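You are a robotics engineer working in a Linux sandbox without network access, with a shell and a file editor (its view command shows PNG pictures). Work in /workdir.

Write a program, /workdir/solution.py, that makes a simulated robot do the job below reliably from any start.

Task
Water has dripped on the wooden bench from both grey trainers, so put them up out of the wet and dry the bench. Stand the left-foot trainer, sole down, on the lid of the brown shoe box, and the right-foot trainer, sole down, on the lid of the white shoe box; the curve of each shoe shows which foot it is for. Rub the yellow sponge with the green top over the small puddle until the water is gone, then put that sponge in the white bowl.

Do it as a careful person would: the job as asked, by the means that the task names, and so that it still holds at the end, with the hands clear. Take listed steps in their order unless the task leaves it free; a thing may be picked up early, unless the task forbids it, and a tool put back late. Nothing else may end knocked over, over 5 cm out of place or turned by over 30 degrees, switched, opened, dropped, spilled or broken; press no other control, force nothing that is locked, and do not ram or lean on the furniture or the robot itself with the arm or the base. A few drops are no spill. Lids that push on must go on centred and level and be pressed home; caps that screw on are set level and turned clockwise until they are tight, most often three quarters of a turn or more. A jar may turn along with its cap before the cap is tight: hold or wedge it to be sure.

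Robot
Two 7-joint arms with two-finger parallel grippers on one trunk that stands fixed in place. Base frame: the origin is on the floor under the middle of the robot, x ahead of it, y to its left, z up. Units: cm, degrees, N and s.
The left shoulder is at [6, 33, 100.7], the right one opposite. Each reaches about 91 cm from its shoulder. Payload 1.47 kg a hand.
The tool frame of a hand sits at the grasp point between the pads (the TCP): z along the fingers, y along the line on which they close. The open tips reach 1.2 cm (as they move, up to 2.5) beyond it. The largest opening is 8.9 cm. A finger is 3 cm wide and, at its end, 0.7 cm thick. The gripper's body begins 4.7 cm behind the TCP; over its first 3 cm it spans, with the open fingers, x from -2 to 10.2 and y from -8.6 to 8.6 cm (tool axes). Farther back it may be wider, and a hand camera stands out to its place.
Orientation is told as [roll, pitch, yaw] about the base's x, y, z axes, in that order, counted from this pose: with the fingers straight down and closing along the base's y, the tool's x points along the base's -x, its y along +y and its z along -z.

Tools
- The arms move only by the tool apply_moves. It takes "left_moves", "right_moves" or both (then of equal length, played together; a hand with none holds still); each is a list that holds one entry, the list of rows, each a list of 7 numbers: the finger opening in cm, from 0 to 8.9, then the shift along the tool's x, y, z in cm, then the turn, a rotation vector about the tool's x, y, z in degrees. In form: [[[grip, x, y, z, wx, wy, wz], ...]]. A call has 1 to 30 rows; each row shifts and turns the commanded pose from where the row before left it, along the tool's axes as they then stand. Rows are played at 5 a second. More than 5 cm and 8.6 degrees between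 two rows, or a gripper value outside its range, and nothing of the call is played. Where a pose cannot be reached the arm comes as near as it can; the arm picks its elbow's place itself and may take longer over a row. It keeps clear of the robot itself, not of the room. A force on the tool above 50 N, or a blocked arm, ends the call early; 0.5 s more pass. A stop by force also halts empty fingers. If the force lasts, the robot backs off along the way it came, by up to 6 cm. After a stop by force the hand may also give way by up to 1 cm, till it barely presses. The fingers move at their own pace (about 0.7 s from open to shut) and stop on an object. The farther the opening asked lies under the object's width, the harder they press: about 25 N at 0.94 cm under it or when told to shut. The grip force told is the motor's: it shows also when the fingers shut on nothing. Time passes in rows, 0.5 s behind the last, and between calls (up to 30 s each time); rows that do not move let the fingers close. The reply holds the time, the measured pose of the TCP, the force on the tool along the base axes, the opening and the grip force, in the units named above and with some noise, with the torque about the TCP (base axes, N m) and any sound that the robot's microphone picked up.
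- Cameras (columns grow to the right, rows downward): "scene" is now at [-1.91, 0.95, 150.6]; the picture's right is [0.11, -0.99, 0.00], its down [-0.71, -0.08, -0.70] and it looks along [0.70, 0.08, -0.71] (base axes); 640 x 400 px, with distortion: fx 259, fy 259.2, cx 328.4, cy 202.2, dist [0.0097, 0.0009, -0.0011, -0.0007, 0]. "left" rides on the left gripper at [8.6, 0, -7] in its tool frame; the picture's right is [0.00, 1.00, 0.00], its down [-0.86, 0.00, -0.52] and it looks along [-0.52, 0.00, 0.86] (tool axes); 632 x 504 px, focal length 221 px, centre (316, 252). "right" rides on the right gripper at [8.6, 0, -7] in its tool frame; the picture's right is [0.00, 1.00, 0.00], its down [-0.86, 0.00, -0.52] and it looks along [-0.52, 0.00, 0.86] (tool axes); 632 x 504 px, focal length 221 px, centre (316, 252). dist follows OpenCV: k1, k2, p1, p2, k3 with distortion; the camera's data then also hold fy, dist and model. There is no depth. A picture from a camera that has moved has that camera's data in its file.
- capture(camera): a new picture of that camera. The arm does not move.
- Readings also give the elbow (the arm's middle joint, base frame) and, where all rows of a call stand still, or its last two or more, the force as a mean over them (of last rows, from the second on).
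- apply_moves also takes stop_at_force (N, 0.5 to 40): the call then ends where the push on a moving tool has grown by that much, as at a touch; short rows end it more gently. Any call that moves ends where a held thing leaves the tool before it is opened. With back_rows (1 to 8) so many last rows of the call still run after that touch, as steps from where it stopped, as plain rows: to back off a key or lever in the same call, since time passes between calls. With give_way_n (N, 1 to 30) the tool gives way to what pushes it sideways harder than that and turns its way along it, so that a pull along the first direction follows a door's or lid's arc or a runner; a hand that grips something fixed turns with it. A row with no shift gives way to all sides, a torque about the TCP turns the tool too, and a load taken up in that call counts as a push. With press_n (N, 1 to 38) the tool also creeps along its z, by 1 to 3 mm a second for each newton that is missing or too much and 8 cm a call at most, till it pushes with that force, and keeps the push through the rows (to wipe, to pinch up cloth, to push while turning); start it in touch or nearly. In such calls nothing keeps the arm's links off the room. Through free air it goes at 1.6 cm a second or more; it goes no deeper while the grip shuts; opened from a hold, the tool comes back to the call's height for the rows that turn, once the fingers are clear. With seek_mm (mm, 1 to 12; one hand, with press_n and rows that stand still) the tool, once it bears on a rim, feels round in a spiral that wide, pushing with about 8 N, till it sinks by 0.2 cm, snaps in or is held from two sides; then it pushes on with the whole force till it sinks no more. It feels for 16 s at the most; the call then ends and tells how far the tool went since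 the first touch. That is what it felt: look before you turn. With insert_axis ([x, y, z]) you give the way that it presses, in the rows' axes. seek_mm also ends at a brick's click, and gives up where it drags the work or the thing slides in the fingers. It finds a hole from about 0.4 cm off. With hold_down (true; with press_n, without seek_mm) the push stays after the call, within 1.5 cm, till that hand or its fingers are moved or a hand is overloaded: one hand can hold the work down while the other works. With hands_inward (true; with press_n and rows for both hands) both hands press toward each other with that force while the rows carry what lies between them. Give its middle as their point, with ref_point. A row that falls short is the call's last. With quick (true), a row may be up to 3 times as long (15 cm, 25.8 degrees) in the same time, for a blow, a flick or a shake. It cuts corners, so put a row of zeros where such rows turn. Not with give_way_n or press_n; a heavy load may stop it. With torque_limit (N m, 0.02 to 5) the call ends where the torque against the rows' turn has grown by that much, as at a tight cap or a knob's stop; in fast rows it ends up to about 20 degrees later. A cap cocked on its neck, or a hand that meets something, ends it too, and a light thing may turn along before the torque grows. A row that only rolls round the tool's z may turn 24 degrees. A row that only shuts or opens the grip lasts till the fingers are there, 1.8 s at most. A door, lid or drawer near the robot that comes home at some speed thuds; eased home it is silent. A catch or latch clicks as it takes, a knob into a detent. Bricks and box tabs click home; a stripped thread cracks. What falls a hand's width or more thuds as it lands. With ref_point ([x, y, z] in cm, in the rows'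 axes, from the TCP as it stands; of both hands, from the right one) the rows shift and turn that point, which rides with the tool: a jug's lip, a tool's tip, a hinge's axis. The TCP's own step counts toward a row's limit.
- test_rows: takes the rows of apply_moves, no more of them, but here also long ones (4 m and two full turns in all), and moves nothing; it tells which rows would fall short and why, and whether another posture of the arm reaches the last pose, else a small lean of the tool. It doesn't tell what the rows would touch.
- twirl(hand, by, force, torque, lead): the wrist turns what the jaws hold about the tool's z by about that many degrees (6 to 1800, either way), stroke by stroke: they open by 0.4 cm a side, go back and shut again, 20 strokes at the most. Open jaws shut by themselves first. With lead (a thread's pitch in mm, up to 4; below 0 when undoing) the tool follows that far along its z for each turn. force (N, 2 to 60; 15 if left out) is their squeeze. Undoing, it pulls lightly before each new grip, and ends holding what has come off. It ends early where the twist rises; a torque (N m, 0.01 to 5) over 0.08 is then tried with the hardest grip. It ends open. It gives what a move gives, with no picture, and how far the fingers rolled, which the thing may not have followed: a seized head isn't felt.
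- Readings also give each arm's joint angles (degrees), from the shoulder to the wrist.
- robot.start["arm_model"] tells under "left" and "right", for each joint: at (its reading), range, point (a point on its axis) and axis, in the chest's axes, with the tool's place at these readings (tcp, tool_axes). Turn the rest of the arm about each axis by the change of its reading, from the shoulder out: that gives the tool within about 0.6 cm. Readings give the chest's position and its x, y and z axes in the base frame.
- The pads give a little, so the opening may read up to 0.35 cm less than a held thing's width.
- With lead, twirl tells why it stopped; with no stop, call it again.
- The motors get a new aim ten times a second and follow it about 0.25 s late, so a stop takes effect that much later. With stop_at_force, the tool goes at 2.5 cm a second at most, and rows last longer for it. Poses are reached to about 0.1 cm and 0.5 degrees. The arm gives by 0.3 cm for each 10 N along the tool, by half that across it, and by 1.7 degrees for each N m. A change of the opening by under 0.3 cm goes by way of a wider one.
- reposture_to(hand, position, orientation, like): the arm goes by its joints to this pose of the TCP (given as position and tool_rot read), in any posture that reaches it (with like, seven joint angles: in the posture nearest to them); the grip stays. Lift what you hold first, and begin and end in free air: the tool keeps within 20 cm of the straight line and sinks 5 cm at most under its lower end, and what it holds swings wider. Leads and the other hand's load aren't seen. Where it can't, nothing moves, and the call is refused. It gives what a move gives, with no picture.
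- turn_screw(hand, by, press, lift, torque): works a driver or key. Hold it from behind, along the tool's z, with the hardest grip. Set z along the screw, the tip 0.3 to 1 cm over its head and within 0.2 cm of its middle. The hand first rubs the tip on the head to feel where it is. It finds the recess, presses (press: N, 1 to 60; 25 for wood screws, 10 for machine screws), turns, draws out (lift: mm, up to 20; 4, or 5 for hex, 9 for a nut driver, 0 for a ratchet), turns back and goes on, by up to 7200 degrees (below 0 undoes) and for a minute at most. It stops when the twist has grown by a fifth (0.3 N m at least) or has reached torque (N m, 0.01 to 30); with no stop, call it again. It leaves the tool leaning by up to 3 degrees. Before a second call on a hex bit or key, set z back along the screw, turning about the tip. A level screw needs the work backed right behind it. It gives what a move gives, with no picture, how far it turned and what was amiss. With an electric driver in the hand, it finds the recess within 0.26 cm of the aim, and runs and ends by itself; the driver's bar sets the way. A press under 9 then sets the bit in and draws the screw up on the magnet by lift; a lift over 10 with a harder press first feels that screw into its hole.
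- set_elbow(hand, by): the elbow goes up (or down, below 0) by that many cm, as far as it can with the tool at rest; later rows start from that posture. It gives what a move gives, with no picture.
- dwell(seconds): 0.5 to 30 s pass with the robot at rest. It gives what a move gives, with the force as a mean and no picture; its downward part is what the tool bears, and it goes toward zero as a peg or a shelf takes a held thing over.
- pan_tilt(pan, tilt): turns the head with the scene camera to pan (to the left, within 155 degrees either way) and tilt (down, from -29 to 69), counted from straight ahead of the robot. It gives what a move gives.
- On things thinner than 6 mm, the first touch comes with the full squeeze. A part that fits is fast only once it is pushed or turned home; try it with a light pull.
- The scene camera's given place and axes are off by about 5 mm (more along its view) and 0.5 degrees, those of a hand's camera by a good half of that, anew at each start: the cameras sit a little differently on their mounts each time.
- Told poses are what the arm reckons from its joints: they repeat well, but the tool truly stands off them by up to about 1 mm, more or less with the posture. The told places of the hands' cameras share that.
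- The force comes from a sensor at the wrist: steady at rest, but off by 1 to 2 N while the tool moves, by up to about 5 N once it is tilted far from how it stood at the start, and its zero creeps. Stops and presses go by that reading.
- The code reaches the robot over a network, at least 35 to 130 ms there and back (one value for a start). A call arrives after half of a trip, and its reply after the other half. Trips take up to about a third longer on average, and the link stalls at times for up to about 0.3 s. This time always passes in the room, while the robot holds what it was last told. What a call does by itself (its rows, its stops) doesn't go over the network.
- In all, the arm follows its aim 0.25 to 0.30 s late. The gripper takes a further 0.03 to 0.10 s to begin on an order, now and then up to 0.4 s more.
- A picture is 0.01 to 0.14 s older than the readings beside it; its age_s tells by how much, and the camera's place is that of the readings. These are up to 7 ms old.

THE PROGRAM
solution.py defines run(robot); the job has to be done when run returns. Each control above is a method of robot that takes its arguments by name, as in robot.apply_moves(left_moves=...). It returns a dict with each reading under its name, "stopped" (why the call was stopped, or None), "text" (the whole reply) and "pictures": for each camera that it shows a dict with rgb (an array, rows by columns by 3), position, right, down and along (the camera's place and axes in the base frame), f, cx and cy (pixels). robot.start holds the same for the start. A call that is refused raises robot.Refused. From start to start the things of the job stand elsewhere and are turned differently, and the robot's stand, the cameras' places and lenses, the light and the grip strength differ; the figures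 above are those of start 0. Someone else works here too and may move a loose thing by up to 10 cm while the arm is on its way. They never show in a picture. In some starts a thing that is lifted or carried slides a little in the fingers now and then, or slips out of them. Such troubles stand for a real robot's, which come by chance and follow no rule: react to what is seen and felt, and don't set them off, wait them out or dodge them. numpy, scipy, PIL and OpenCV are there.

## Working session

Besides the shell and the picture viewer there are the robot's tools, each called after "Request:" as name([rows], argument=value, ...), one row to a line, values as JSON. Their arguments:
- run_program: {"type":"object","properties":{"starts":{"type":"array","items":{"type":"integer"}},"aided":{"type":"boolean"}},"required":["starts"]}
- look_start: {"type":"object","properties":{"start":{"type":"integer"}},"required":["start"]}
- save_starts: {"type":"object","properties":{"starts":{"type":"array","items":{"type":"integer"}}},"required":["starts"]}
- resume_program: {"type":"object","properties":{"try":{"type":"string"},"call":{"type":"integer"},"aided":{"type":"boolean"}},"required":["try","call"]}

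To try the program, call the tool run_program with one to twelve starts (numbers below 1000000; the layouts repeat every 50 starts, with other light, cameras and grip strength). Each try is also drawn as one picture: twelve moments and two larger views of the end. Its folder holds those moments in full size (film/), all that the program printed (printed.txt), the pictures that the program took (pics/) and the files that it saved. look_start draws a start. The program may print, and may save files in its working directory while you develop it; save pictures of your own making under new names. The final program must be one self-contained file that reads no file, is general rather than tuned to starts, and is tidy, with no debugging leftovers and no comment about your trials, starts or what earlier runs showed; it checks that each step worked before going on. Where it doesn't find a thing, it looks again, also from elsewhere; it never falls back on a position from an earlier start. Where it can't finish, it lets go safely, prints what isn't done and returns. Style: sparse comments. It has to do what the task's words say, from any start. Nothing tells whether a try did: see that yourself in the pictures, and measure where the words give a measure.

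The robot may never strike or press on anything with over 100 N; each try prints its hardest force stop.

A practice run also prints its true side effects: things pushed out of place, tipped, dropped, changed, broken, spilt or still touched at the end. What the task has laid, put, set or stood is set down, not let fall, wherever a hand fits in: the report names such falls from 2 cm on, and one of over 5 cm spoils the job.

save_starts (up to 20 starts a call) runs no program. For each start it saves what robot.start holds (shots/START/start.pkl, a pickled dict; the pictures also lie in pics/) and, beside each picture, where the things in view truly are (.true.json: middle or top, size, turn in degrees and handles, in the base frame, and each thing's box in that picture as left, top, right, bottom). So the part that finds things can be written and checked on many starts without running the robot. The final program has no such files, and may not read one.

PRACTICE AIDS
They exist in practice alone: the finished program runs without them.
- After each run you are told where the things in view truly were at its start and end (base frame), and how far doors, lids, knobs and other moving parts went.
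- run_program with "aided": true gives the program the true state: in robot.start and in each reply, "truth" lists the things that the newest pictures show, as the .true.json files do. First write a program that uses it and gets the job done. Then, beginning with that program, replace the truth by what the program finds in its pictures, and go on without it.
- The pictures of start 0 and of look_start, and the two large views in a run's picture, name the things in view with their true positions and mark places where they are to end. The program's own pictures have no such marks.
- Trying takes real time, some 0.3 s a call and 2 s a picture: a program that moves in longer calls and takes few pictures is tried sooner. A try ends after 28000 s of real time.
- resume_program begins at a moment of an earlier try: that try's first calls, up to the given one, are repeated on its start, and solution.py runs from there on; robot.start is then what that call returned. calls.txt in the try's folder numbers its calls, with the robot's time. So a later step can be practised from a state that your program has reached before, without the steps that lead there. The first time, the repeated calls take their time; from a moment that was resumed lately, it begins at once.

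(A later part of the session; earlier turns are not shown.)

View /workdir/v/a.png

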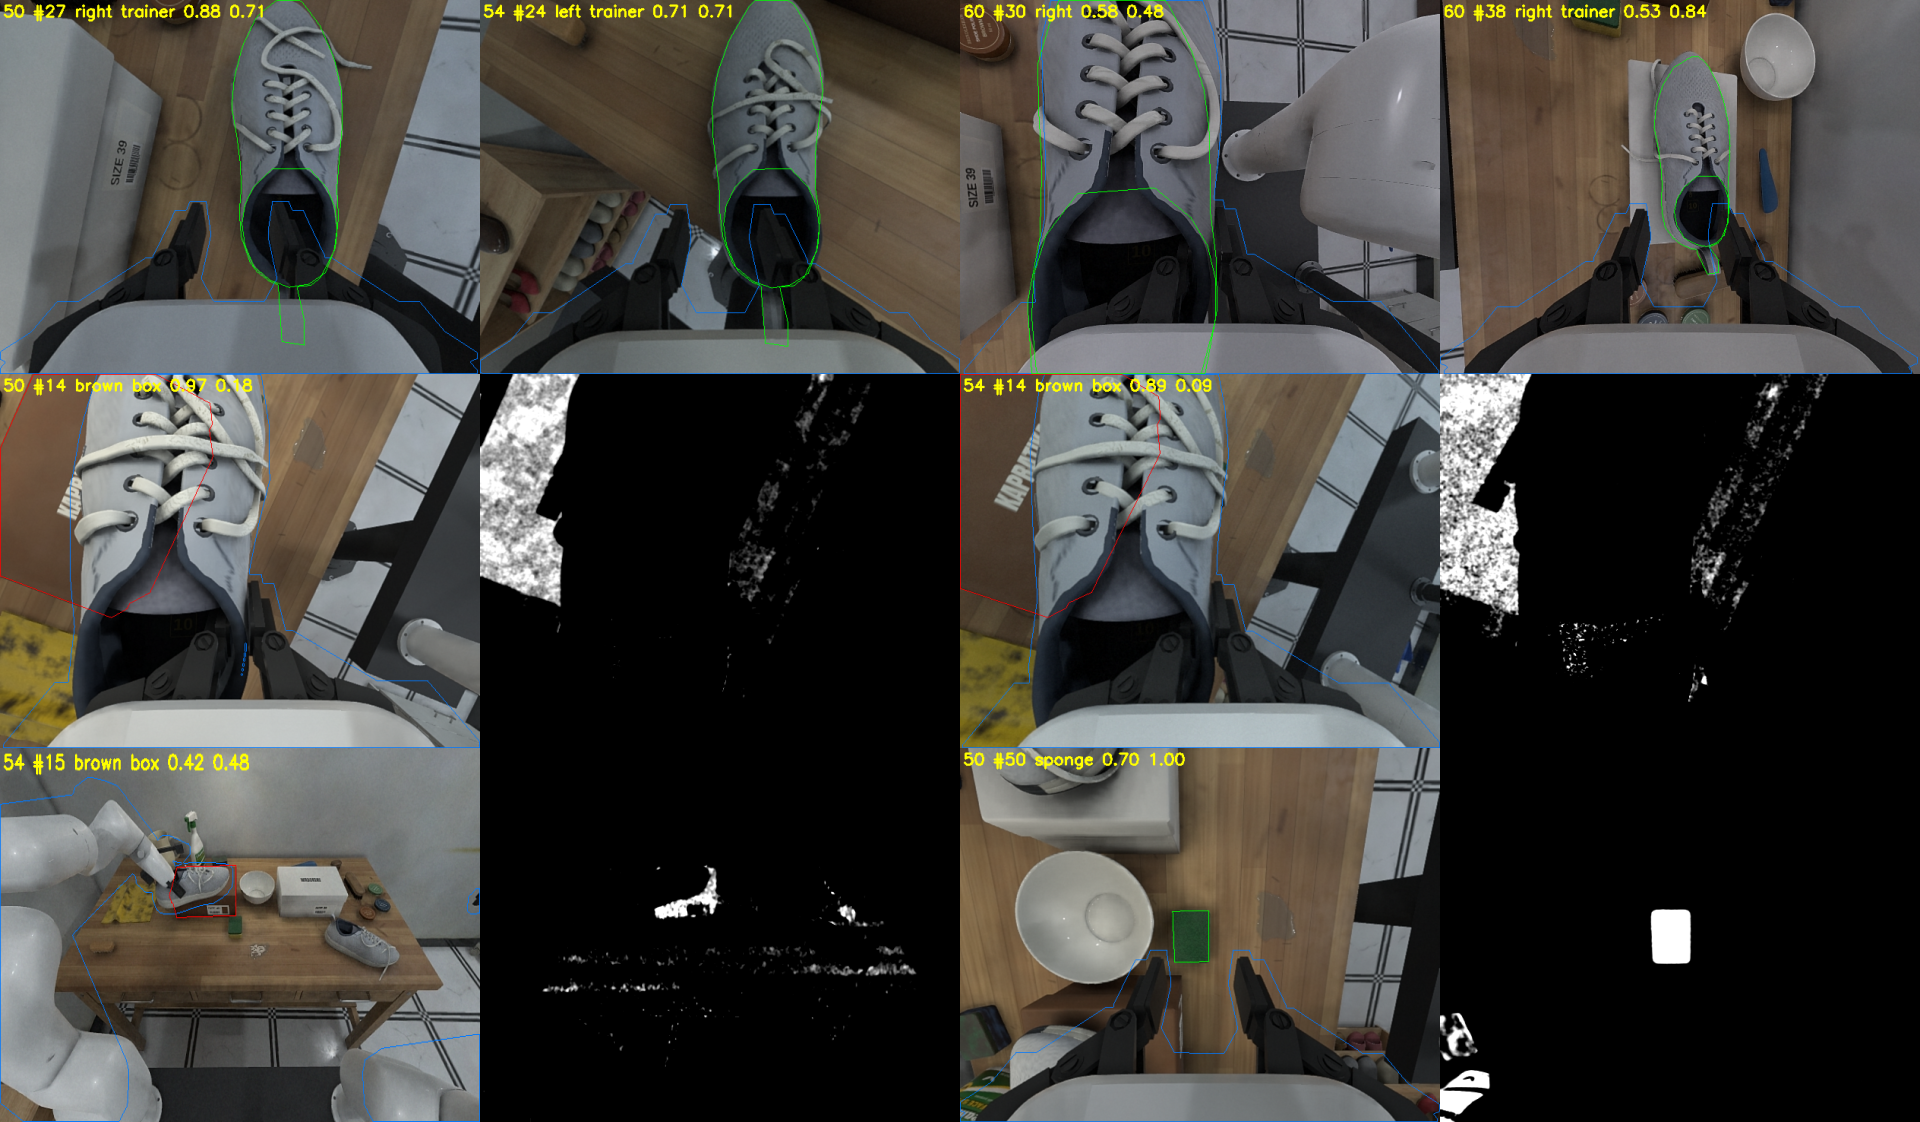

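```bash
cd /workdir && cat src/a_geom.py
```

```text
"""Stand each trainer on its shoe box, wipe up the puddle and leave the sponge in the bowl.

Lengths are in cm, angles in degrees, poses in the base frame.
"""
from copy import copy
from dataclasses import dataclass, replace
from functools import lru_cache, partial
from itertools import product

import cv2
import numpy as np
from scipy import ndimage
from scipy.spatial import cKDTree
from scipy.spatial.transform import Rotation

X, Y, Z = np.eye(3)
BENCH = 78.0
BOX_SIZE = (31.9, 19.9, 12.0)
LID = BENCH + BOX_SIZE[2]
BOWL_RADIUS, BOWL_HEIGHT = 9.4, 8.0
SPONGE_SIZES = ((9.0, 6.0, 3.2), (9.0, 3.2, 6.2))

# Cross-sections of a trainer from heel to toe:
# place, half width on the inner and on the outer side, sole, top, half width at the top.
TRAINER_SECTIONS = np.array([
    [-15.1, 1.1, 1.0, 0.6, 4.4, 0.5],
    [-14.0, 3.1, 3.0, 0.3, 7.2, 0.7],
    [-12.3, 4.3, 4.2, 0.1, 9.6, 1.5],
    [-10.0, 4.8, 4.8, 0.1, 8.4, 3.5],
    [-7.5, 5.0, 5.1, 0.2, 8.1, 3.8],
    [-5.0, 4.9, 5.3, 0.2, 8.8, 2.8],
    [-2.0, 5.1, 5.7, 0.2, 9.6, 1.8],
    [1.5, 5.6, 6.1, 0.2, 8.7, 2.3],
    [5.0, 6.3, 6.2, 0.2, 7.7, 2.2],
    [8.5, 6.0, 5.6, 0.7, 6.5, 2.0],
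    [11.5, 5.1, 4.3, 1.4, 5.9, 1.5],
    [13.8, 3.7, 2.4, 2.2, 5.3, 1.1],
    [15.4, 1.4, 0.4, 3.0, 4.3, 0.3],
])
# Edge of the dark collar from heel to tongue: place, half width, height.
TRAINER_COLLAR = np.array([
    [-12.8, 0.0, 9.3], [-12.4, 1.4, 9.3], [-11.7, 2.8, 8.7], [-10.1, 3.7, 7.9],
    [-8.3, 4.0, 7.6], [-6.5, 3.7, 7.9], [-4.9, 2.9, 8.5], [-3.4, 1.4, 9.3],
])


class Trouble(Exception):
    """A step did not work."""


# ---------------------------------------------------------------- geometry

def unit(v):
    return v / (np.linalg.norm(v, axis=-1, keepdims=True) + 1e-12)


def turn(axis, angle):
    return Rotation.from_rotvec(np.radians(angle) * np.asarray(axis, float)).as_matrix()


def turn_between(a, b):
    return Rotation.from_matrix(a.T @ b).as_rotvec(degrees=True)


def wrap(angle, period=360.0):
    return (angle + period / 2) % period - period / 2


def bearing(v):
    return np.degrees(np.arctan2(v[1], v[0]))


def ramp(value, zero, one):
    return np.clip((value - zero) / (one - zero), 0, 1)


@dataclass(frozen=True, eq=False)
class Pose:
    p: np.ndarray
    R: np.ndarray

    def __matmul__(self, other):
        return Pose(self.p + self.R @ other.p, self.R @ other.R)

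    def __add__(self, shift):
        return Pose(self.p + shift, self.R)

    def __sub__(self, shift):
        return Pose(self.p - shift, self.R)

    def inverse(self):
        return Pose(-self.p @ self.R, self.R.T)

    def world(self, points):
        return np.asarray(points) @ self.R.T + self.p

    def local(self, points):
        return (np.asarray(points) - self.p) @ self.R

    def near(self, other, distance, angle):
        return (np.linalg.norm(self.p - other.p) < distance
                and np.linalg.norm(turn_between(self.R, other.R)) < angle)

    @property
    def heading(self):
        return bearing(self.R[:, 0])

    @property
    def tilt(self):
        return np.degrees(np.arccos(np.clip(self.R[2, 2], -1, 1)))


def standing(x, y, z, heading=0.0):
    return Pose(np.array([x, y, z], float), turn(Z, heading))


FINGERS_DOWN = np.diag([1.0, -1.0, -1.0])


def hand_pose(p, heading=0.0, pitch=0.0, roll=0.0):
    """The hand's camera is on the side of heading, and pitch lifts the fingers that way."""
    R = turn(Z, heading) @ turn(X, roll) @ turn(Y, -pitch) @ FINGERS_DOWN
    return Pose(np.array(p, float), R)


# ---------------------------------------------------------------- shapes

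def frustum(first, second, spacing=1.5):
    """Points on the solid between two rectangles, each (x0, x1, y0, y1, z)."""
    first, second = np.array(first, float), np.array(second, float)
    spans = first[1] - first[0], first[3] - first[2], second[4] - first[4]
    steps = [np.linspace(0, 1, int(abs(span) / spacing) + 2) for span in spans]
    u, v, w = np.array([s for s in product(*steps) if 0 in s or 1 in s]).T
    x0, x1, y0, y1, z = (first + np.outer(w, second - first)).T
    return np.column_stack([x0 + u * (x1 - x0), y0 + v * (y1 - y0), z])


def slab(length, width, bottom, top, spacing=1.5):
    outline = (-length / 2, length / 2, -width / 2, width / 2)
    return frustum((*outline, bottom), (*outline, top), spacing)


def outside(*excess):
    """Signed distance from a block, given the excess over each of its bounds."""
    excess = np.stack(excess)
    return np.linalg.norm(np.maximum(excess, 0), axis=0) + np.minimum(excess.max(axis=0), 0)


class Block:
    """Like all shapes, it has its origin under its middle and x along its length.

    outlines lists (convex pieces, the colours that fill their outline in a picture).
    """

    def __init__(self, size, colours, pieces=None):
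        self.size = size
        self.pieces = pieces or [slab(size[0], size[1], 0, size[2])]
        self.outlines = [(self.pieces, colours)]
        self.levels = (0.1 * size[2], 0.9 * size[2])

    def gap(self, points):
        x, y, z = points.T
        return outside(abs(x) - self.size[0] / 2, abs(y) - self.size[1] / 2, z - self.size[2])


class Bowl:
    size = (2 * BOWL_RADIUS, 2 * BOWL_RADIUS, BOWL_HEIGHT)
    levels = (BOWL_HEIGHT,)

    def __init__(self):
        rim = np.array([turn(Z, a) @ [BOWL_RADIUS, 0, BOWL_HEIGHT] for a in range(0, 360, 6)])
        self.pieces = [np.vstack([rim, rim * [0.82, 0.82, 0.45], rim * [0.45, 0.45, 0]])]
        self.outlines = [([rim], ("pale", "white"))]

    @staticmethod
    def gap(points):
        r, z = np.hypot(points[:, 0], points[:, 1]), points[:, 2]
        hollow = 7.6 - np.hypot(np.maximum(r - 1.6, 0), z - 8.6)
        below_rim = np.maximum(hollow, r - BOWL_RADIUS)
        return np.where(z < BOWL_HEIGHT, below_rim, np.hypot(r - BOWL_RADIUS, z - BOWL_HEIGHT))


class Trainer:
    size = (30.4, 11.9, 11.6)
    levels = (0.5, 5.0)

    def __init__(self, foot):
        self.outer = 1 if foot == "left" else -1
        rise = np.array([0, 0.1, 0.3, 0.5, 0.7, 0.87, 1])
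        bulge = np.array([0.9, 1, 0.96, 0.85, 0.66, 0.38, 0])
        rings = []
        for x, inner_half, outer_half, sole, top, top_half in TRAINER_SECTIONS:
            y = np.r_[top_half + (outer_half - top_half) * bulge,
                      -top_half - (inner_half - top_half) * bulge]
            z = np.tile(sole + (top - sole) * rise, 2)
            rings.append(np.column_stack([np.full(len(y), x), self.outer * y, z]))
        self.pieces = [np.vstack([a, (a + b) / 2, b]) for a, b in zip(rings, rings[1:])]
        self.pieces.append(frustum((-14.2, -13, -0.7, 0.7, 7.5), (-15.2, -13.6, -0.7, 0.7, 11.5)))
        collar = np.vstack([TRAINER_COLLAR, TRAINER_COLLAR * [1, -1, 1]])
        self.outlines = [(self.pieces, ("neutral", "grey")), ([collar], ("dark",))]
        points = np.vstack(rings)
        self.sole = points[points[:, 2] < 0.25]

    @staticmethod
    def gap(points):
        x, y, z = points.T
        half = np.interp(x, TRAINER_SECTIONS[:, 0], TRAINER_SECTIONS[:, 1:3].max(axis=1))
        top = np.interp(x, [-13, -11, -1, 8, 15], [11.6, 9.4, 9.8, 6.8, 4.8])
        return outside(abs(x) - 15.4, abs(y) - half, z - top)


def shoe_box(*colours):
    length, width, height = BOX_SIZE
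    body = slab(length - 0.8, width - 0.8, 0, height - 3.6, 3.0)
    return Block(BOX_SIZE, colours, [body, slab(length, width, height - 3.6, height, 3.0)])


TRAINERS = {foot: Trainer(foot) for foot in ("left", "right")}
SHAPES = {
    "brown box": [shoe_box("brown")],
    "white box": [shoe_box("pale", "white", "neutral")],
    "bowl": [Bowl()],
    "sponge": [Block(size, ("sponge",)) for size in SPONGE_SIZES],
    "left trainer": [TRAINERS["left"]],
    "right trainer": [TRAINERS["right"]],
}


@dataclass(frozen=True, eq=False)
class Thing:
    shape: object
    pose: Pose
    score: float = 0.0
    seen: float = 0.0

    @property
    def middle(self):
        return self.pose.world([0, 0, self.shape.size[2] / 2])

    def pieces(self):
        return [self.pose.world(piece) for piece in self.shape.pieces]

    def points(self):
        return np.vstack(self.pieces())

    def gap(self, points):
        return self.shape.gap(self.pose.local(points))


def clearance(points, things, radius=0.0):
    return min((np.min(thing.gap(points) - radius) for thing in things), default=np.inf)


@lru_cache(maxsize=None)
def gripper_pieces(opening):
    """Convex parts of the gripper in the tool frame."""
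    tip, knuckle_y, knuckle_z = (np.interp(opening, [0, 5.5, 8.9], values) for values in
                                 ([2.5, 2.2, 1.2], [5.1, 7.5, 8.7], [-4.3, -5.5, -7.0]))
    pad = opening / 2
    finger = [
        frustum((-1.5, 1.5, pad, pad + 0.7, tip), (-1.5, 1.5, pad, pad + 0.7, tip - 1)),
        frustum((-1.5, 1.5, pad, pad + 1.4, tip - 1), (-1.5, 1.5, pad, pad + 1.4, tip - 4.3)),
        frustum((-1.3, 1.3, pad, pad + 1.8, tip - 4.3), (-1.3, 1.3, 0, knuckle_y, knuckle_z), 0.9),
        frustum((-0.7, 0.7, 4, knuckle_y, knuckle_z), (-0.7, 0.7, 4, 5.2, knuckle_z - 2.5)),
    ]
    body = [
        frustum((-2.3, 3.0, -5.2, 5.2, -4.7), (-3.8, 3.8, -4.7, 4.7, -15.5)),
        frustum((-5.6, -3.0, -2.5, 2.5, -8.6), (-5.6, -3.0, -2.5, 2.5, -12.2)),
    ]
    return finger + [piece * [1, -1, 1] for piece in finger] + body


HAND_CAMERA = frustum((8.0, 11.2, -1.4, 1.4, -6.7), (3.8, 8.0, -1.0, 1.0, -13.0))
BALL = unit(np.array([s for s in product((-1.0, 0.0, 1.0), repeat=3) if any(s)]))


def hand_points(pose, opening):
    return pose.world(np.vstack(gripper_pieces(opening) + [HAND_CAMERA]))
```

```bash
cd /workdir && cat src/b_see.py
```

```text
# ---------------------------------------------------------------- seeing

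def colour_channels(rgb):
    """Log ratios: warmth (wood against grey), redness beyond that of wood, and lightness."""
    r, g, b = np.log(cv2.GaussianBlur(rgb.astype(np.float32), (0, 0), 0.8) + 6).transpose(2, 0, 1)
    return np.dstack([r - b, r - g - 0.43 * (r - b), (r + g + b) / 3])


def colour_balance(rgb):
    """A camera's own tint, from what is grey in its picture, and its lightness of wood."""
    pixels = colour_channels(rgb).reshape(-1, 3)
    warmth = np.clip(100 * pixels[:, :1] + 100, 0, 255).astype(np.uint8)
    wood = cv2.threshold(warmth, 0, 1, cv2.THRESH_OTSU)[1].ravel() > 0
    return np.r_[np.median(pixels[~wood, :2], axis=0), np.median(pixels[wood, 2])]


class View:
    """One picture: its geometry, its colour maps, and what the robot hides in it."""

    def __init__(self, picture, balance):
        self.eye = np.array(picture["position"], float)
        self.axes = np.array([picture[key] for key in ("right", "down", "along")], float)
        self.lens = np.array([[picture["f"], 0, picture["cx"] - 0.5],
                              [0, picture.get("fy", picture["f"]), picture["cy"] - 0.5],
                              [0, 0, 1]], float)
        self.dist = np.array(picture.get("dist", np.zeros(5)), float)
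        warm, red, light = (colour_channels(picture["rgb"]) - balance).transpose(2, 0, 1)
        self.size = warm.shape
        sponge = ramp(red, -0.06, -0.16)
        neutral = ramp(warm, 0.32, 0.12) * ramp(red, -0.2, -0.1)
        self.maps = {
            "warmth": warm,
            "light": light,
            "wood": ramp(warm, 0.3, 0.4) * (1 - sponge),
            "brown": ramp(cv2.GaussianBlur(red, (0, 0), 0.8), 0.025, 0.055) * ramp(warm, 0.1, 0.2),
            "neutral": neutral,
            "grey": neutral * ramp(light, 0.7, 0.3),
            "pale": neutral * ramp(light, 0.0, 0.35),
            "white": neutral * ramp(light, 0.3, 0.7),
            "dark": ramp(light, 0.2, -0.4),
            "sponge": sponge * ramp(light, -1.3, -1.0),
            "green": ramp(red, -0.15, -0.3) * ramp(warm, 0.35, 0.15),
            "yellow": sponge * ramp(warm, 0.3, 0.5),
        }
        self.hidden = np.zeros(self.size, np.uint8)

    def with_blockers(self, pieces):
        view = copy(self)
        view.hidden = cv2.dilate(self.mask(pieces), np.ones((9, 9), np.uint8))
        return view

    def project(self, points):
        q = (points - self.eye) @ self.axes.T
        x, y = (q[..., i] / np.maximum(q[..., 2], 0.1) for i in (0, 1))
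        k1, k2, p1, p2, k3 = self.dist
        r2 = np.minimum(x * x + y * y, 4.0)
        gain = 1 + r2 * (k1 + r2 * (k2 + r2 * k3)) + 2 * np.clip(p1 * y + p2 * x, -0.1, 0.1)
        bent = np.stack([x * gain + p2 * r2, y * gain + p1 * r2], axis=-1)
        return np.clip(bent * self.lens.diagonal()[:2] + self.lens[:2, 2], -8000, 8000)

    def rays(self, pixels):
        flat = cv2.undistortPoints(np.ascontiguousarray(pixels)[:, None], self.lens, self.dist)
        return unit(np.column_stack([flat[:, 0], np.ones(len(flat))]) @ self.axes)

    def mask(self, pieces):
        mask = np.zeros(self.size, np.uint8)
        for piece in pieces:
            ahead = piece[(piece - self.eye) @ self.axes[2] > 0.5]
            if len(ahead) > 2:
                hull = cv2.convexHull(np.round(16 * self.project(ahead)).astype(np.int32))
                cv2.fillConvexPoly(mask, hull, 1, shift=4)
        return mask

    def read(self, image, grid, beyond=0.0):
        """The values of an image at a 2-D array of points in the room."""
        return cv2.remap(image.astype(np.float32, copy=False),
                         self.project(grid).astype(np.float32), None, cv2.INTER_LINEAR,
                         borderValue=beyond)

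    def hidden_from(self, thing, others):
        def distance(other):
            return np.linalg.norm(other.middle - self.eye)

        def in_front(other):
            rise = other.pose.p[2] - thing.pose.p[2]
            return rise > 0 if abs(rise) > 8 else distance(other) < distance(thing)

        return self.hidden | self.mask([p for o in others if in_front(o) for p in o.pieces()])


def match_outline(view, pieces, colours, hidden, reach):
    """Compare the expected outline with the picture's edges within reach of it.

    Gives the visible outline points, their outward normals, the offsets of the edges
    (nan where there is none), the share of the outline in sight and how well it is filled.
    """
    mask = view.mask(pieces)
    contours = cv2.findContours(mask, cv2.RETR_EXTERNAL, cv2.CHAIN_APPROX_NONE)[0]
    inside = mask > hidden
    if inside.sum() < 20:
        return None
    contour = max(contours, key=len)[:, 0].astype(float)
    pixels, tangents = (ndimage.gaussian_filter1d(contour, sigma, 0, order, mode="wrap")
                        [::1 + len(contour) // 160] for sigma, order in ((1, 0), (3, 1)))
    cloud = np.vstack(pieces)
    nearest = cKDTree(view.project(cloud)).query(pixels)[1]
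    depth = np.linalg.norm(cloud[nearest] - view.eye, axis=1)
    rays = view.rays(pixels)
    points = view.eye + rays * depth[:, None]
    normals = unit(np.cross(rays, view.rays(pixels + tangents)))

    step = max(0.08, 0.6 * np.median(depth) / view.lens[0, 0])
    span, window = int(reach / step) + 1, max(4, int(0.4 * reach / step))
    offsets = (np.arange(-span - window, span + window) + 0.5) * step
    lines = points[:, None] + normals[:, None] * offsets[:, None]
    covered = view.read(hidden, lines, 1.0) > 0
    visible = ~covered[:, span:span + 2 * window].any(axis=1)
    if visible.sum() < 8:
        return None
    kernel = np.r_[np.linspace(0.5, 1.5, window), -np.linspace(1.5, 0.5, window)] / window
    profiles = np.where(covered, np.nan, [view.read(view.maps[c], lines) for c in colours])
    windows = np.lib.stride_tricks.sliding_window_view(profiles, 2 * window, axis=2)
    strength = np.nan_to_num(windows @ kernel).max(axis=0)
    places = np.arange(-span, span + 1) * step
    best = np.argmax(strength - 0.2 * (places / reach) ** 2, axis=1)
    found = np.where(strength[np.arange(len(best)), best] > 0.3, places[best], np.nan)
    fill = view.maps[colours[0]][inside].mean()
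    return points[visible], normals[visible], found[visible], visible.mean(), fill


FLAT, FREE = [0, 1, 5], [0, 1, 2, 3, 4, 5]


def fit(thing, views, others=(), reaches=(3.0, 2.0, 1.3, 0.9, 0.9), freedom=FLAT):
    """Move the thing until its outlines lie on those in the views, and score the result."""
    hidden = [view.hidden_from(thing, others) for view in views]
    for reach in reaches:
        slopes, offsets, scores, seen = [], [], [], []
        for view, cover in zip(views, hidden):
            grain = 0.25 + np.linalg.norm(thing.middle - view.eye) / 150
            for index, (pieces, colours) in enumerate(thing.shape.outlines):
                match = match_outline(view, [thing.pose.world(p) for p in pieces], colours,
                                      cover, max(reach, 2 * grain))
                if match:
                    points, normals, found, share, fill = match
                    good = np.isfinite(found)
                    lever = np.cross(points - thing.middle, normals) / 10
                    slopes.append(np.hstack([normals, lever])[good] / grain)
                    offsets.append(found[good] / grain)
                    agreement = np.sum(1 / (1 + offsets[-1] ** 2)) / len(found)
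                    scores.append(agreement * ramp(fill, 0.3, 0.75))
                    seen.append(share * (index == 0))
        if sum(map(len, offsets)) < 10:
            return replace(thing, score=0.0, seen=max(seen, default=0.0))
        slope, offset = np.vstack(slopes)[:, freedom], np.concatenate(offsets)
        step = np.zeros(6)
        for scale in (2 * reach, reach, 0.7 * reach):
            weighted = slope.T / (1 + ((offset - slope @ step[freedom]) / scale) ** 2)
            step[freedom] = np.linalg.solve(weighted @ slope + 2 * np.eye(len(freedom)),
                                            weighted @ offset)
        spin = Rotation.from_rotvec(step[3:] / 10).as_matrix()
        pose = Pose(thing.middle + step[:3] - spin @ thing.middle, spin) @ thing.pose
        thing = Thing(thing.shape, pose, np.prod(scores) ** (1 / len(scores)), max(seen))
    return thing


def plane(xs, ys, z):
    return np.stack(np.broadcast_arrays(xs[:, None], ys[None, :], z), axis=-1)


def guesses(shape, view, level, around, count):
    """Poses where the shape's footprint best matches its colour, projected onto a level."""
    cell = 0.5 if shape.size[0] < 12 else 1.0
    xs, ys = np.arange(0, 125, cell), np.arange(-100, 100, cell)
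    if around is None:
        wood = view.read(view.maps["wood"], plane(xs, ys, BENCH)).cumsum(axis=1) * cell
        allowed = (wood > 3) & (wood < wood[:, -1:] - 3)
    else:
        allowed = np.hypot(xs[:, None] - around[0], ys - around[1]) < 16
    colour = np.where(view.hidden, 0.4, view.maps[shape.outlines[0][1][0]])
    filled = np.min([view.read(colour, plane(xs, ys, level + h), 0.4) for h in shape.levels], axis=0)
    half = int((np.hypot(*shape.size[:2]) / 2) / cell) + 4
    headings = np.arange(0, 180, 15)
    answers = []
    for heading in headings:
        corners = standing(0, 0, 0, heading).world(np.vstack(shape.pieces))[:, 1::-1]
        inner = np.zeros((2 * half + 1,) * 2, np.float32)
        hull = cv2.convexHull(np.round(corners / cell + half).astype(np.int32))
        cv2.fillConvexPoly(inner, hull, 1)
        ring = cv2.dilate(inner, np.ones((7, 7))) - inner
        answers.append(cv2.filter2D(filled, -1, inner / inner.sum() - ring / ring.sum()))
    best, which = np.max(answers, axis=0) * allowed, np.argmax(answers, axis=0)
    peaks = np.argwhere((best == ndimage.maximum_filter(best, half)) & (best > 0.2))
    peaks = sorted(map(tuple, peaks), key=lambda peak: -best[peak])[:count]
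    return [standing(xs[i], ys[j], level, headings[which[i, j]]) for i, j in peaks]


def cover_of(things, view):
    mask = view.mask([piece for thing in things for piece in thing.pieces()])
    return view.hidden | cv2.dilate(mask, np.ones((5, 5), np.uint8))


def plausible(name, thing, view, others, expected=False):
    """Whether the thing rests on something, is clear of the others and has its colours."""
    if thing.pose.p[2] > LID - 1:
        if clearance(thing.pose.p[None] - 2 * Z, others) > -1:
            return False
    elif thing.pose.p[2] < BENCH + 1:
        rim = thing.pose.world(slab(*np.add(thing.shape.size[:2], 5), 0, 0, 1.0))[None]
        bare = view.read(cover_of([thing, *others], view), rim, 1.0) == 0
        if bare.sum() > 12 and view.read(view.maps["wood"], rim)[bare].mean() < 0.45:
            return False
    if name == "sponge":
        inside = view.mask(thing.pieces()) > view.hidden
        green, yellow = (view.maps[colour][inside].sum() for colour in ("green", "yellow"))
        if green + yellow <= 0.5 * inside.sum() or (not expected and green < 0.05 * yellow):
            return False
    return clearance(thing.middle[None], others) > 0


def search(name, view, others, level=BENCH, around=None):
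    """All that looks like the named thing on a level, round a point or anywhere on the bench."""
    found = []
    for shape in SHAPES[name]:
        trainer = isinstance(shape, Trainer)
        for pose in guesses(shape, view, level, around, 4 if around is None else 2):
            for flip in (0, 180) if trainer else (0,):
                thing = Thing(shape, pose @ standing(0, 0, 0, flip))
                thing = fit(thing, [view], others, (3.5, 2.5))
                if thing.score > 0.15:
                    found.append(fit(thing, [view], others, (2.0, 1.3, 0.9, 0.9)))
    return found


def leftness(trainer, view, others):
    """How much closer, in cm, a left foot's curve lies to the outline than a right foot's."""
    misfits = []
    for shape in TRAINERS.values():
        thing = fit(Thing(shape, trainer.pose), [view], others)
        if thing.score < 0.5 or thing.seen < 0.7:
            return 0.0
        offsets = match_outline(view, thing.pieces(), shape.outlines[0][1],
                                view.hidden_from(thing, others), 1.0)[2]
        misfits.append(np.nanmean(np.minimum(abs(offsets - np.nanmedian(offsets)), 0.4)))
    return misfits[1] - misfits[0]


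BENCH_GRID = plane(np.arange(10, 100, 0.5), np.arange(-70, 70, 0.5), BENCH)
WET = 0.1


def wetness(view, things):
    """How much greyer than the wood around it each bench point looks; nan where hidden."""
    warmth = np.clip(200 * view.read(view.maps["warmth"], BENCH_GRID) + 40, 0, 255)
    contrast = cv2.medianBlur(warmth.astype(np.uint8), 35) - cv2.GaussianBlur(warmth, (0, 0), 0.6)
    hidden = view.read(cover_of(things, view), BENCH_GRID, 1.0) > 0
    return np.where(ndimage.binary_dilation(hidden, iterations=2), np.nan, contrast / 200)


def find_puddle(view, things):
    """The points of the clearest grey film that the wood shows through and surrounds."""
    wet = wetness(view, things)
    warmth, light = (view.read(view.maps[name], BENCH_GRID) for name in ("warmth", "light"))
    labels, count = ndimage.label(ndimage.binary_opening(wet > WET, iterations=2))
    patches = []
    for patch in (labels == label for label in range(1, count + 1)):
        distance = ndimage.distance_transform_cdt(~patch)
        shore = (distance > 2) & (distance < 8) & np.isfinite(wet)
        if 40 < patch.sum() < 700 and shore.sum() > 60:
            shade = np.median(light[shore]) - np.percentile(light[patch], 20)
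            shows_wood = np.percentile(warmth[patch], 70) > 0.15
            if shows_wood and np.mean(warmth[shore] > 0.25) > 0.95 and -0.12 < shade < 0.25:
                patches.append(patch)
    if not patches:
        return None
    return BENCH_GRID[max(patches, key=lambda patch: np.sum(np.minimum(wet[patch], 0.2) - WET))]
```

```bash
cd /workdir && cat src/c_arm.py src/d_plan.py
```

```text
# ---------------------------------------------------------------- the robot

WIDE_OPEN = 8.9
UPPER_ARM, FOREARM = 29.8, 35.1
HAND_LENGTH, WRIST_OFFSET = 24.7, 7.6
ROWS_PER_CALL = 30
TRAVEL_HEIGHT = LID + 17


def lean_and_heading(pose):
    up = -pose.R[:, 2]
    lean = unit(np.cross(Z, up)) * np.arccos(np.clip(up[2], -1, 1))
    return lean, bearing(Rotation.from_rotvec(-lean).apply(pose.R[:, 0]))


class Arm:
    """One arm. load is the thing that it holds, placed in the tool frame."""

    def __init__(self, rig, name):
        self.rig, self.name = rig, name
        self.side = 1 if name == "left" else -1
        self.shoulder = np.array([6.0, 33.0 * self.side, 100.7])
        self.parking = hand_pose((29, 56 * self.side, 120), 75 * self.side)
        self.opening = WIDE_OPEN
        self.load = None

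    def reading(self, key):
        return np.array(self.rig.readings[f"{self.name}_{key}"], float)

    @property
    def pose(self):
        R = Rotation.from_euler("xyz", self.reading("tool_rot"), degrees=True).as_matrix()
        return Pose(self.reading("position"), R @ np.diag([-1.0, 1.0, -1.0]))

    @property
    def holding(self):
        return self.reading("opening") > 0.2 and self.reading("finger_force") > 1.5

    def azimuth(self, point):
        return bearing(point - self.shoulder)

    def twist(self, pose):
        """How far the last joint is from the middle of its range."""
        return wrap(lean_and_heading(pose)[1] - self.azimuth(pose.world(-HAND_LENGTH * Z)))

    def wrist(self, pose):
        """The wrist's place and the forearm's direction, with the elbow high."""
        root, fingers = pose.world(-HAND_LENGTH * Z), pose.R[:, 2]
        forearm = root - self.shoulder
        for _ in range(3):
            wrist = root - WRIST_OFFSET * unit(forearm - (forearm @ fingers) * fingers)
            span = np.linalg.norm(wrist - self.shoulder)
            line = (wrist - self.shoulder) / span
            cosine = (span ** 2 + FOREARM ** 2 - UPPER_ARM ** 2) / (2 * span * FOREARM)
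            dip = np.arccos(min(cosine, 1)) + np.radians(12.7)
            forearm = line * np.cos(dip) - unit(Z - line[2] * line) * np.sin(dip)
        return wrist, forearm

    def spare(self, pose):
        """The reach that is left at a pose; below 0 where the arm cannot take it."""
        span = np.linalg.norm(self.wrist(pose)[0] - self.shoulder)
        return min(UPPER_ARM + FOREARM - span, span - 15, (165 - abs(self.twist(pose))) / 5)

    def raised(self, pose):
        """The pose lifted over all that is on the boxes, and drawn in as far as its reach asks."""
        pose = pose + max(TRAVEL_HEIGHT - pose.p[2], 0) * Z
        line = self.wrist(pose)[0] - self.shoulder
        excess = max(np.linalg.norm(line) - UPPER_ARM - FOREARM + 2, 0)
        return pose - 1.2 * excess * unit(line * [1, 1, 0])

    def room(self, pose, opening, things):
        """The least gap between the things and the hand, wrist or forearm at a pose."""
        wrist, forearm = self.wrist(pose)
        outward = self.side * unit(np.cross(forearm, pose.R[:, 2]))
        centres = np.vstack([
            pose.world(np.outer([-17, -21, -25, -28], Z)),
            wrist + np.outer(np.arange(1, -32, -3), forearm),
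            wrist + np.outer([1, -2, -5, -8], forearm) + 4.6 * outward,
        ])
        return min(clearance(hand_points(pose, opening), things), clearance(centres, things, 4.8))

    def finger_pieces(self):
        return list(map(self.pose.world, gripper_pieces(round(float(self.reading("opening")), 1))))

    def load_pieces(self):
        return list(map(self.pose.world, self.load.pieces())) if self.load else []

    def limb_pieces(self):
        pose = self.pose
        joints = [self.shoulder + 7 * BALL, self.reading("elbow") + 5 * Z + 8 * BALL,
                  self.wrist(pose)[0] + 8 * BALL, pose.world(-28 * Z) + 6 * BALL,
                  pose.world(-15 * Z) + 5 * BALL]
        return [np.vstack(pair) for pair in zip(joints, joints[1:])] + [pose.world(HAND_CAMERA)]

    def rows(self, start, goal, pace):
        """An eased straight move on which the hand turns the way that its last joint allows."""
        (lean, heading), (goal_lean, goal_heading) = map(lean_and_heading, (start, goal))
        untwist = self.twist(goal) - self.twist(start)
        sweep = untwist + wrap(goal_heading - heading - untwist)
        angle = abs(sweep) + 0.5 * np.degrees(np.linalg.norm(goal_lean - lean))
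        angle = max(angle, 1.3 * np.degrees(np.linalg.norm(goal_lean - lean)))
        count = int(max(np.linalg.norm(goal.p - start.p) / pace, angle / 7.8))
        shares = np.r_[0.5, np.ones(count), 0.5] / (count + 1)
        rows, last = [], start
        for t in np.cumsum(shares):
            R = Rotation.from_rotvec(lean + t * (goal_lean - lean)).as_matrix()
            pose = Pose(start.p + t * (goal.p - start.p),
                        R @ turn(Z, heading + t * sweep) @ FINGERS_DOWN)
            rows.append(np.r_[self.opening, last.local(pose.p), turn_between(last.R, pose.R)].tolist())
            last = pose
        return rows

    def still(self):
        return [self.opening, 0, 0, 0, 0, 0, 0]

    def move(self, *goals, pace=4.5, **options):
        """Go through the goals, and tell whether a touch ended the move."""
        rows = [row for start, goal in zip((self.pose, *goals), goals)
                for row in self.rows(start, goal, pace)]
        touched = self.rig.play({self: rows}, **options)
        if not touched and "press_n" not in options and not self.pose.near(goals[-1], 1.5, 6):
            raise Trouble(f"the {self.name} arm falls short")
        return touched

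    def feel(self, goal, force):
        return self.move(goal, pace=0.5, stop_at_force=force)

    def set_opening(self, opening):
        self.opening = float(opening)
        self.rig.play({self: [self.still()]})

    def take(self, thing, opening):
        self.set_opening(opening)
        if not self.holding:
            raise Trouble("the fingers shut on nothing")
        self.load = replace(thing, pose=self.pose.inverse() @ thing.pose)

    def let_go(self, opening):
        self.load = None
        self.set_opening(opening)

    def look(self):
        return self.rig.look(self.name)


class Rig:
    """The robot with its latest readings."""

    def __init__(self, robot):
        self.robot = robot
        self.readings = dict(robot.start)
        self.balance = {camera: colour_balance(picture["rgb"])
                        for camera, picture in robot.start["pictures"].items()}
        self.arms = [Arm(self, "left"), Arm(self, "right")]
        self.head_offset = np.zeros(3)

    def call(self, control, **arguments):
        try:
            reply = getattr(self.robot, control)(**arguments)
        except self.robot.Refused as refusal:
            raise Trouble(f"{control} is refused: {refusal}") from None
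        self.readings.update(reply)
        return reply

    def play(self, moves, **options):
        length = max(map(len, moves.values()))
        moves = {f"{arm.name}_moves": rows + [arm.still()] * (length - len(rows))
                 for arm, rows in moves.items()}
        for first in range(0, length, ROWS_PER_CALL):
            part = {key: [rows[first:first + ROWS_PER_CALL]] for key, rows in moves.items()}
            stopped = self.call("apply_moves", **part, **options)["stopped"]
            for arm in self.arms:
                if arm.load and (not arm.holding or "left the tool" in (stopped or "")):
                    arm.load = None
                    raise Trouble(f"the {arm.name} hand has lost its hold")
            if stopped and "as much as was asked" in stopped:
                return True
            if stopped:
                raise Trouble(stopped)
        return False

    def park(self, but=None):
        """Lift the empty hands clear and take them out of the head camera's way."""
        moves = {}
        for arm in self.arms:
            pose = arm.pose
            if arm is not but and not arm.load and not pose.near(arm.parking, 2, 8):
                raised = arm.raised(pose)
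                moves[arm] = arm.rows(pose, raised, 3.5)
                arm.opening = WIDE_OPEN
                moves[arm] += arm.rows(raised, arm.parking, 4.5)
        if moves:
            self.play(moves)

    def view(self, camera, picture):
        blockers = []
        for arm in self.arms:
            blockers += arm.finger_pieces() + arm.load_pieces()
            if arm.name != camera:
                blockers += arm.limb_pieces()
        view = View(picture, self.balance[camera]).with_blockers(blockers)
        if camera == "scene":
            view.eye += self.head_offset
        return view

    def look(self, camera):
        return self.view(camera, self.call("capture", camera=camera)["pictures"][camera])

    def overview(self, pan=0.0):
        if not np.allclose(self.readings["head pan, tilt"], (pan, 48), atol=1):
            self.call("pan_tilt", pan=pan, tilt=48)
        return self.look("scene")


# ---------------------------------------------------------------- planning

COLLAR_OPENING = 5.0
DRAG_OPENING = 2.0
SPONGE_SLACK, SPONGE_SQUEEZE = 1.8, 1.4
# Slant of the hand, and how far behind its middle the sponge is held.
SPONGE_HOLDS = ((0, 0), (10, 0.4), (22, 0.8), (33, 1.2), (33, 2.8), (43, 3.0))


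def shortfall(value, wanted):
    return max(wanted - value, 0.0)


def cheapest(options, complaint):
    """The option with the least cost, which is its first entry."""
    best = min(options, key=lambda option: option[0], default=None)
    if best is None:
        raise Trouble(complaint)
    return best


def lid_places(arm, load, box):
    """Ways to stand a held trainer on a box: (cost, hand pose).

    For a far box the trainer is turned and drawn in a little, and lands on its near edge.
    """
    near = np.sign(box.pose.local(arm.shoulder)[1])
    for flip, skew, inward in product((0, 180), (0, -8, 8, -15, 15, -21, 21), (0, 1, 2, 3)):
        stance = standing(0, near * inward, BOX_SIZE[2], flip + skew)
        margin = BOX_SIZE[1] / 2 - abs(stance.world(load.shape.sole)[:, 1]).max()
        toe_outward = (box.pose @ stance).R[1, 0] * arm.side > 0
        edge = 5.0 * np.sign(stance.R[1, 1]) * near * Y
        for lean in (0, 6, 12):
            R = turn(X, -lean * np.sign(edge[1]))
            hand = box.pose @ stance @ Pose(edge - R @ edge, R) @ load.pose.inverse()
            spare = arm.spare(hand + 2.5 * Z)
            if spare > -0.3:
                yield (abs(skew) / 10 + inward / 2 + lean / 4 + toe_outward
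                       + 2 * shortfall(margin, 1.2) + 3 * shortfall(spare, 1.2)), hand


def collar_grips(arms, trainer, things):
    """Ways to pinch a side of the collar: (cost, arm, hand pose).

    The fingers slant toward the toe, which keeps it from drooping.
    """
    for arm, wall in product(arms, (1, -1)):
        hand = trainer.pose @ hand_pose((-7.0, 3.9 * wall, 6.4), 0, 30, 10 * wall)
        spare = min(arm.spare(hand), arm.spare(hand + 12 * Z))
        room = arm.room(hand, COLLAR_OPENING, things)
        if spare > 0 and room > 0.3:
            yield (shortfall(spare, 8) / 2 + 3 * shortfall(room, 2.5)
                   + shortfall(arm.side * hand.p[1], 0) / 4), arm, hand


def sponge_grips(arms, sponge, things):
    """Ways to take the sponge across its width: (cost, arm, hand pose)."""
    _, width, height = sponge.shape.size
    for arm, flip, (pitch, back) in product(arms, (0, 180), SPONGE_HOLDS):
        rise = max(height - 2.8, 0.85) + 2.7 * np.cos(np.radians(pitch - 34))
        hand = sponge.pose @ standing(0, 0, 0, flip) @ hand_pose((-back, 0, rise), 0, pitch)
        spare = min(arm.spare(hand), arm.spare(hand + 12 * Z))
        room = arm.room(hand, width + SPONGE_SLACK, things) if spare > 0.5 else 0
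        if room > 1.0:
            yield (abs(pitch - 30) / 30 + shortfall(1.2, back) / 2 + abs(arm.twist(hand)) / 90
                   + shortfall(room, 3) + shortfall(spare, 4) / 2), arm, hand


def drags(arms, sponge, things):
    """Ways to draw the sponge into the open by the fingertips: (cost, arm, hand pose, shift)."""
    length, width, height = sponge.shape.size
    for heading, distance in product((0, -25, 25, -50, 50), (4, 7, 10, 14, 19)):
        back = turn(Z, heading) @ X
        shifts = np.outer(np.linspace(0, -distance, 4), back)
        gaps = [clearance(sponge.points() + shift, things) for shift in shifts]
        end = replace(sponge, pose=sponge.pose + shifts[-1])
        grips = [grip[0] for grip in sponge_grips(arms, end, things)]
        if not grips or min(gaps) < min(gaps[0] - 0.1, 1.0):
            continue
        radius = 1 / np.max(abs(back @ sponge.pose.R)[:2] * 2 / [length, width])
        spot = sponge.pose.p + 0.42 * radius * back + height * Z
        for arm, pitch in product(arms, (20, 32)):
            hand = hand_pose(spot, heading, pitch) @ Pose(np.array([1.5, 0, -2.5]), np.eye(3))
            room = min(arm.room(hand + shift, DRAG_OPENING, things) for shift in shifts)
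            if room > 0.5 and min(arm.spare(hand + 8 * Z), arm.spare(hand + shifts[-1])) > 0.5:
                yield (min(grips) + distance / 8 + abs(heading) / 50 + pitch / 40
                       + 2 * shortfall(room, 2.5)), arm, hand, shifts[-1]


def bowl_places(arm, load, bowl, things):
    """Ways to lower the held sponge till it touches the bowl: (cost, hand pose, depth)."""
    opening = load.shape.size[1] + 1.0
    sponge, fingers = load.points(), hand_points(standing(0, 0, 0), opening)
    for swing, pitch, short in product((0, -12, 12), (8, 18, 26, 32, 38, 45), (0, 0.9, 1.8, 2.7)):
        heading = arm.azimuth(bowl.pose.p) + swing
        R = hand_pose(bowl.pose.p, heading, pitch).R
        hand = Pose(bowl.pose.p + turn(Z, heading) @ [-short, 0, 2.6] - R @ load.middle, R)
        while (gap := bowl.gap(hand.world(sponge)).min()) < -0.05:
            hand = hand - gap * Z
        drop = 0.0
        while drop < 2 and bowl.gap(hand.world(fingers)).min() < 0.2:
            hand, drop = hand + 0.25 * Z, drop + 0.25
        depth = BENCH + BOWL_HEIGHT - hand.world(sponge)[:, 2].min()
        spare = min(arm.spare(hand), arm.spare(over_rim(hand, depth)))
        room = arm.room(hand, opening, things) if spare > 0 else 0
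        tilt, height = (hand @ load.pose).tilt, hand.world(load.middle)[2] - BENCH
        if room > 0.5 and drop < 2 and tilt < 28:
            yield (tilt / 20 + abs(swing) / 25 + 1.5 * shortfall(3.6, height) + drop
                   + 2 * shortfall(spare, 1.2) + shortfall(room, 2.5) ** 2), hand, depth


def over_rim(hand, depth):
    return hand + (depth + 2.5) * (Z - 0.2 * turn(Z, hand.heading) @ X)


def bench_places(arm, load, point, things):
    """Ways to hold the sponge flat on the bench at a point: (cost, hand pose)."""
    for swing in (0, -20, 20, -40, 40, -60, 60):
        hand = standing(*point[:2], BENCH, arm.azimuth(point) + swing) @ load.pose.inverse()
        spare, room = arm.spare(hand), arm.room(hand, load.shape.size[1], things)
        if spare > 0 and room > 0.5:
            yield abs(swing) / 40 + shortfall(spare, 10) + shortfall(room, 8), hand


def strokes(sponge, water):
    """Shifts that take the sponge over all the water, lane by lane and back again."""
    spots = sponge.pose.local(water)
    low, high = spots.min(axis=0), spots.max(axis=0)
    inset = min(2.0, (high[0] - low[0]) / 2 - 1.0)
    lanes = np.linspace(low[0] + inset, high[0] - inset, int((high[0] - low[0] - 2 * inset) / 6) + 2)
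    ends = (low[1] - 1.0, high[1] + 1.0)
    path = [(x, y, 0) for index, x in enumerate(lanes) for y in ends[::(-1) ** index]]
    return np.array(path + path[-2::-1]) @ sponge.pose.R.T
```

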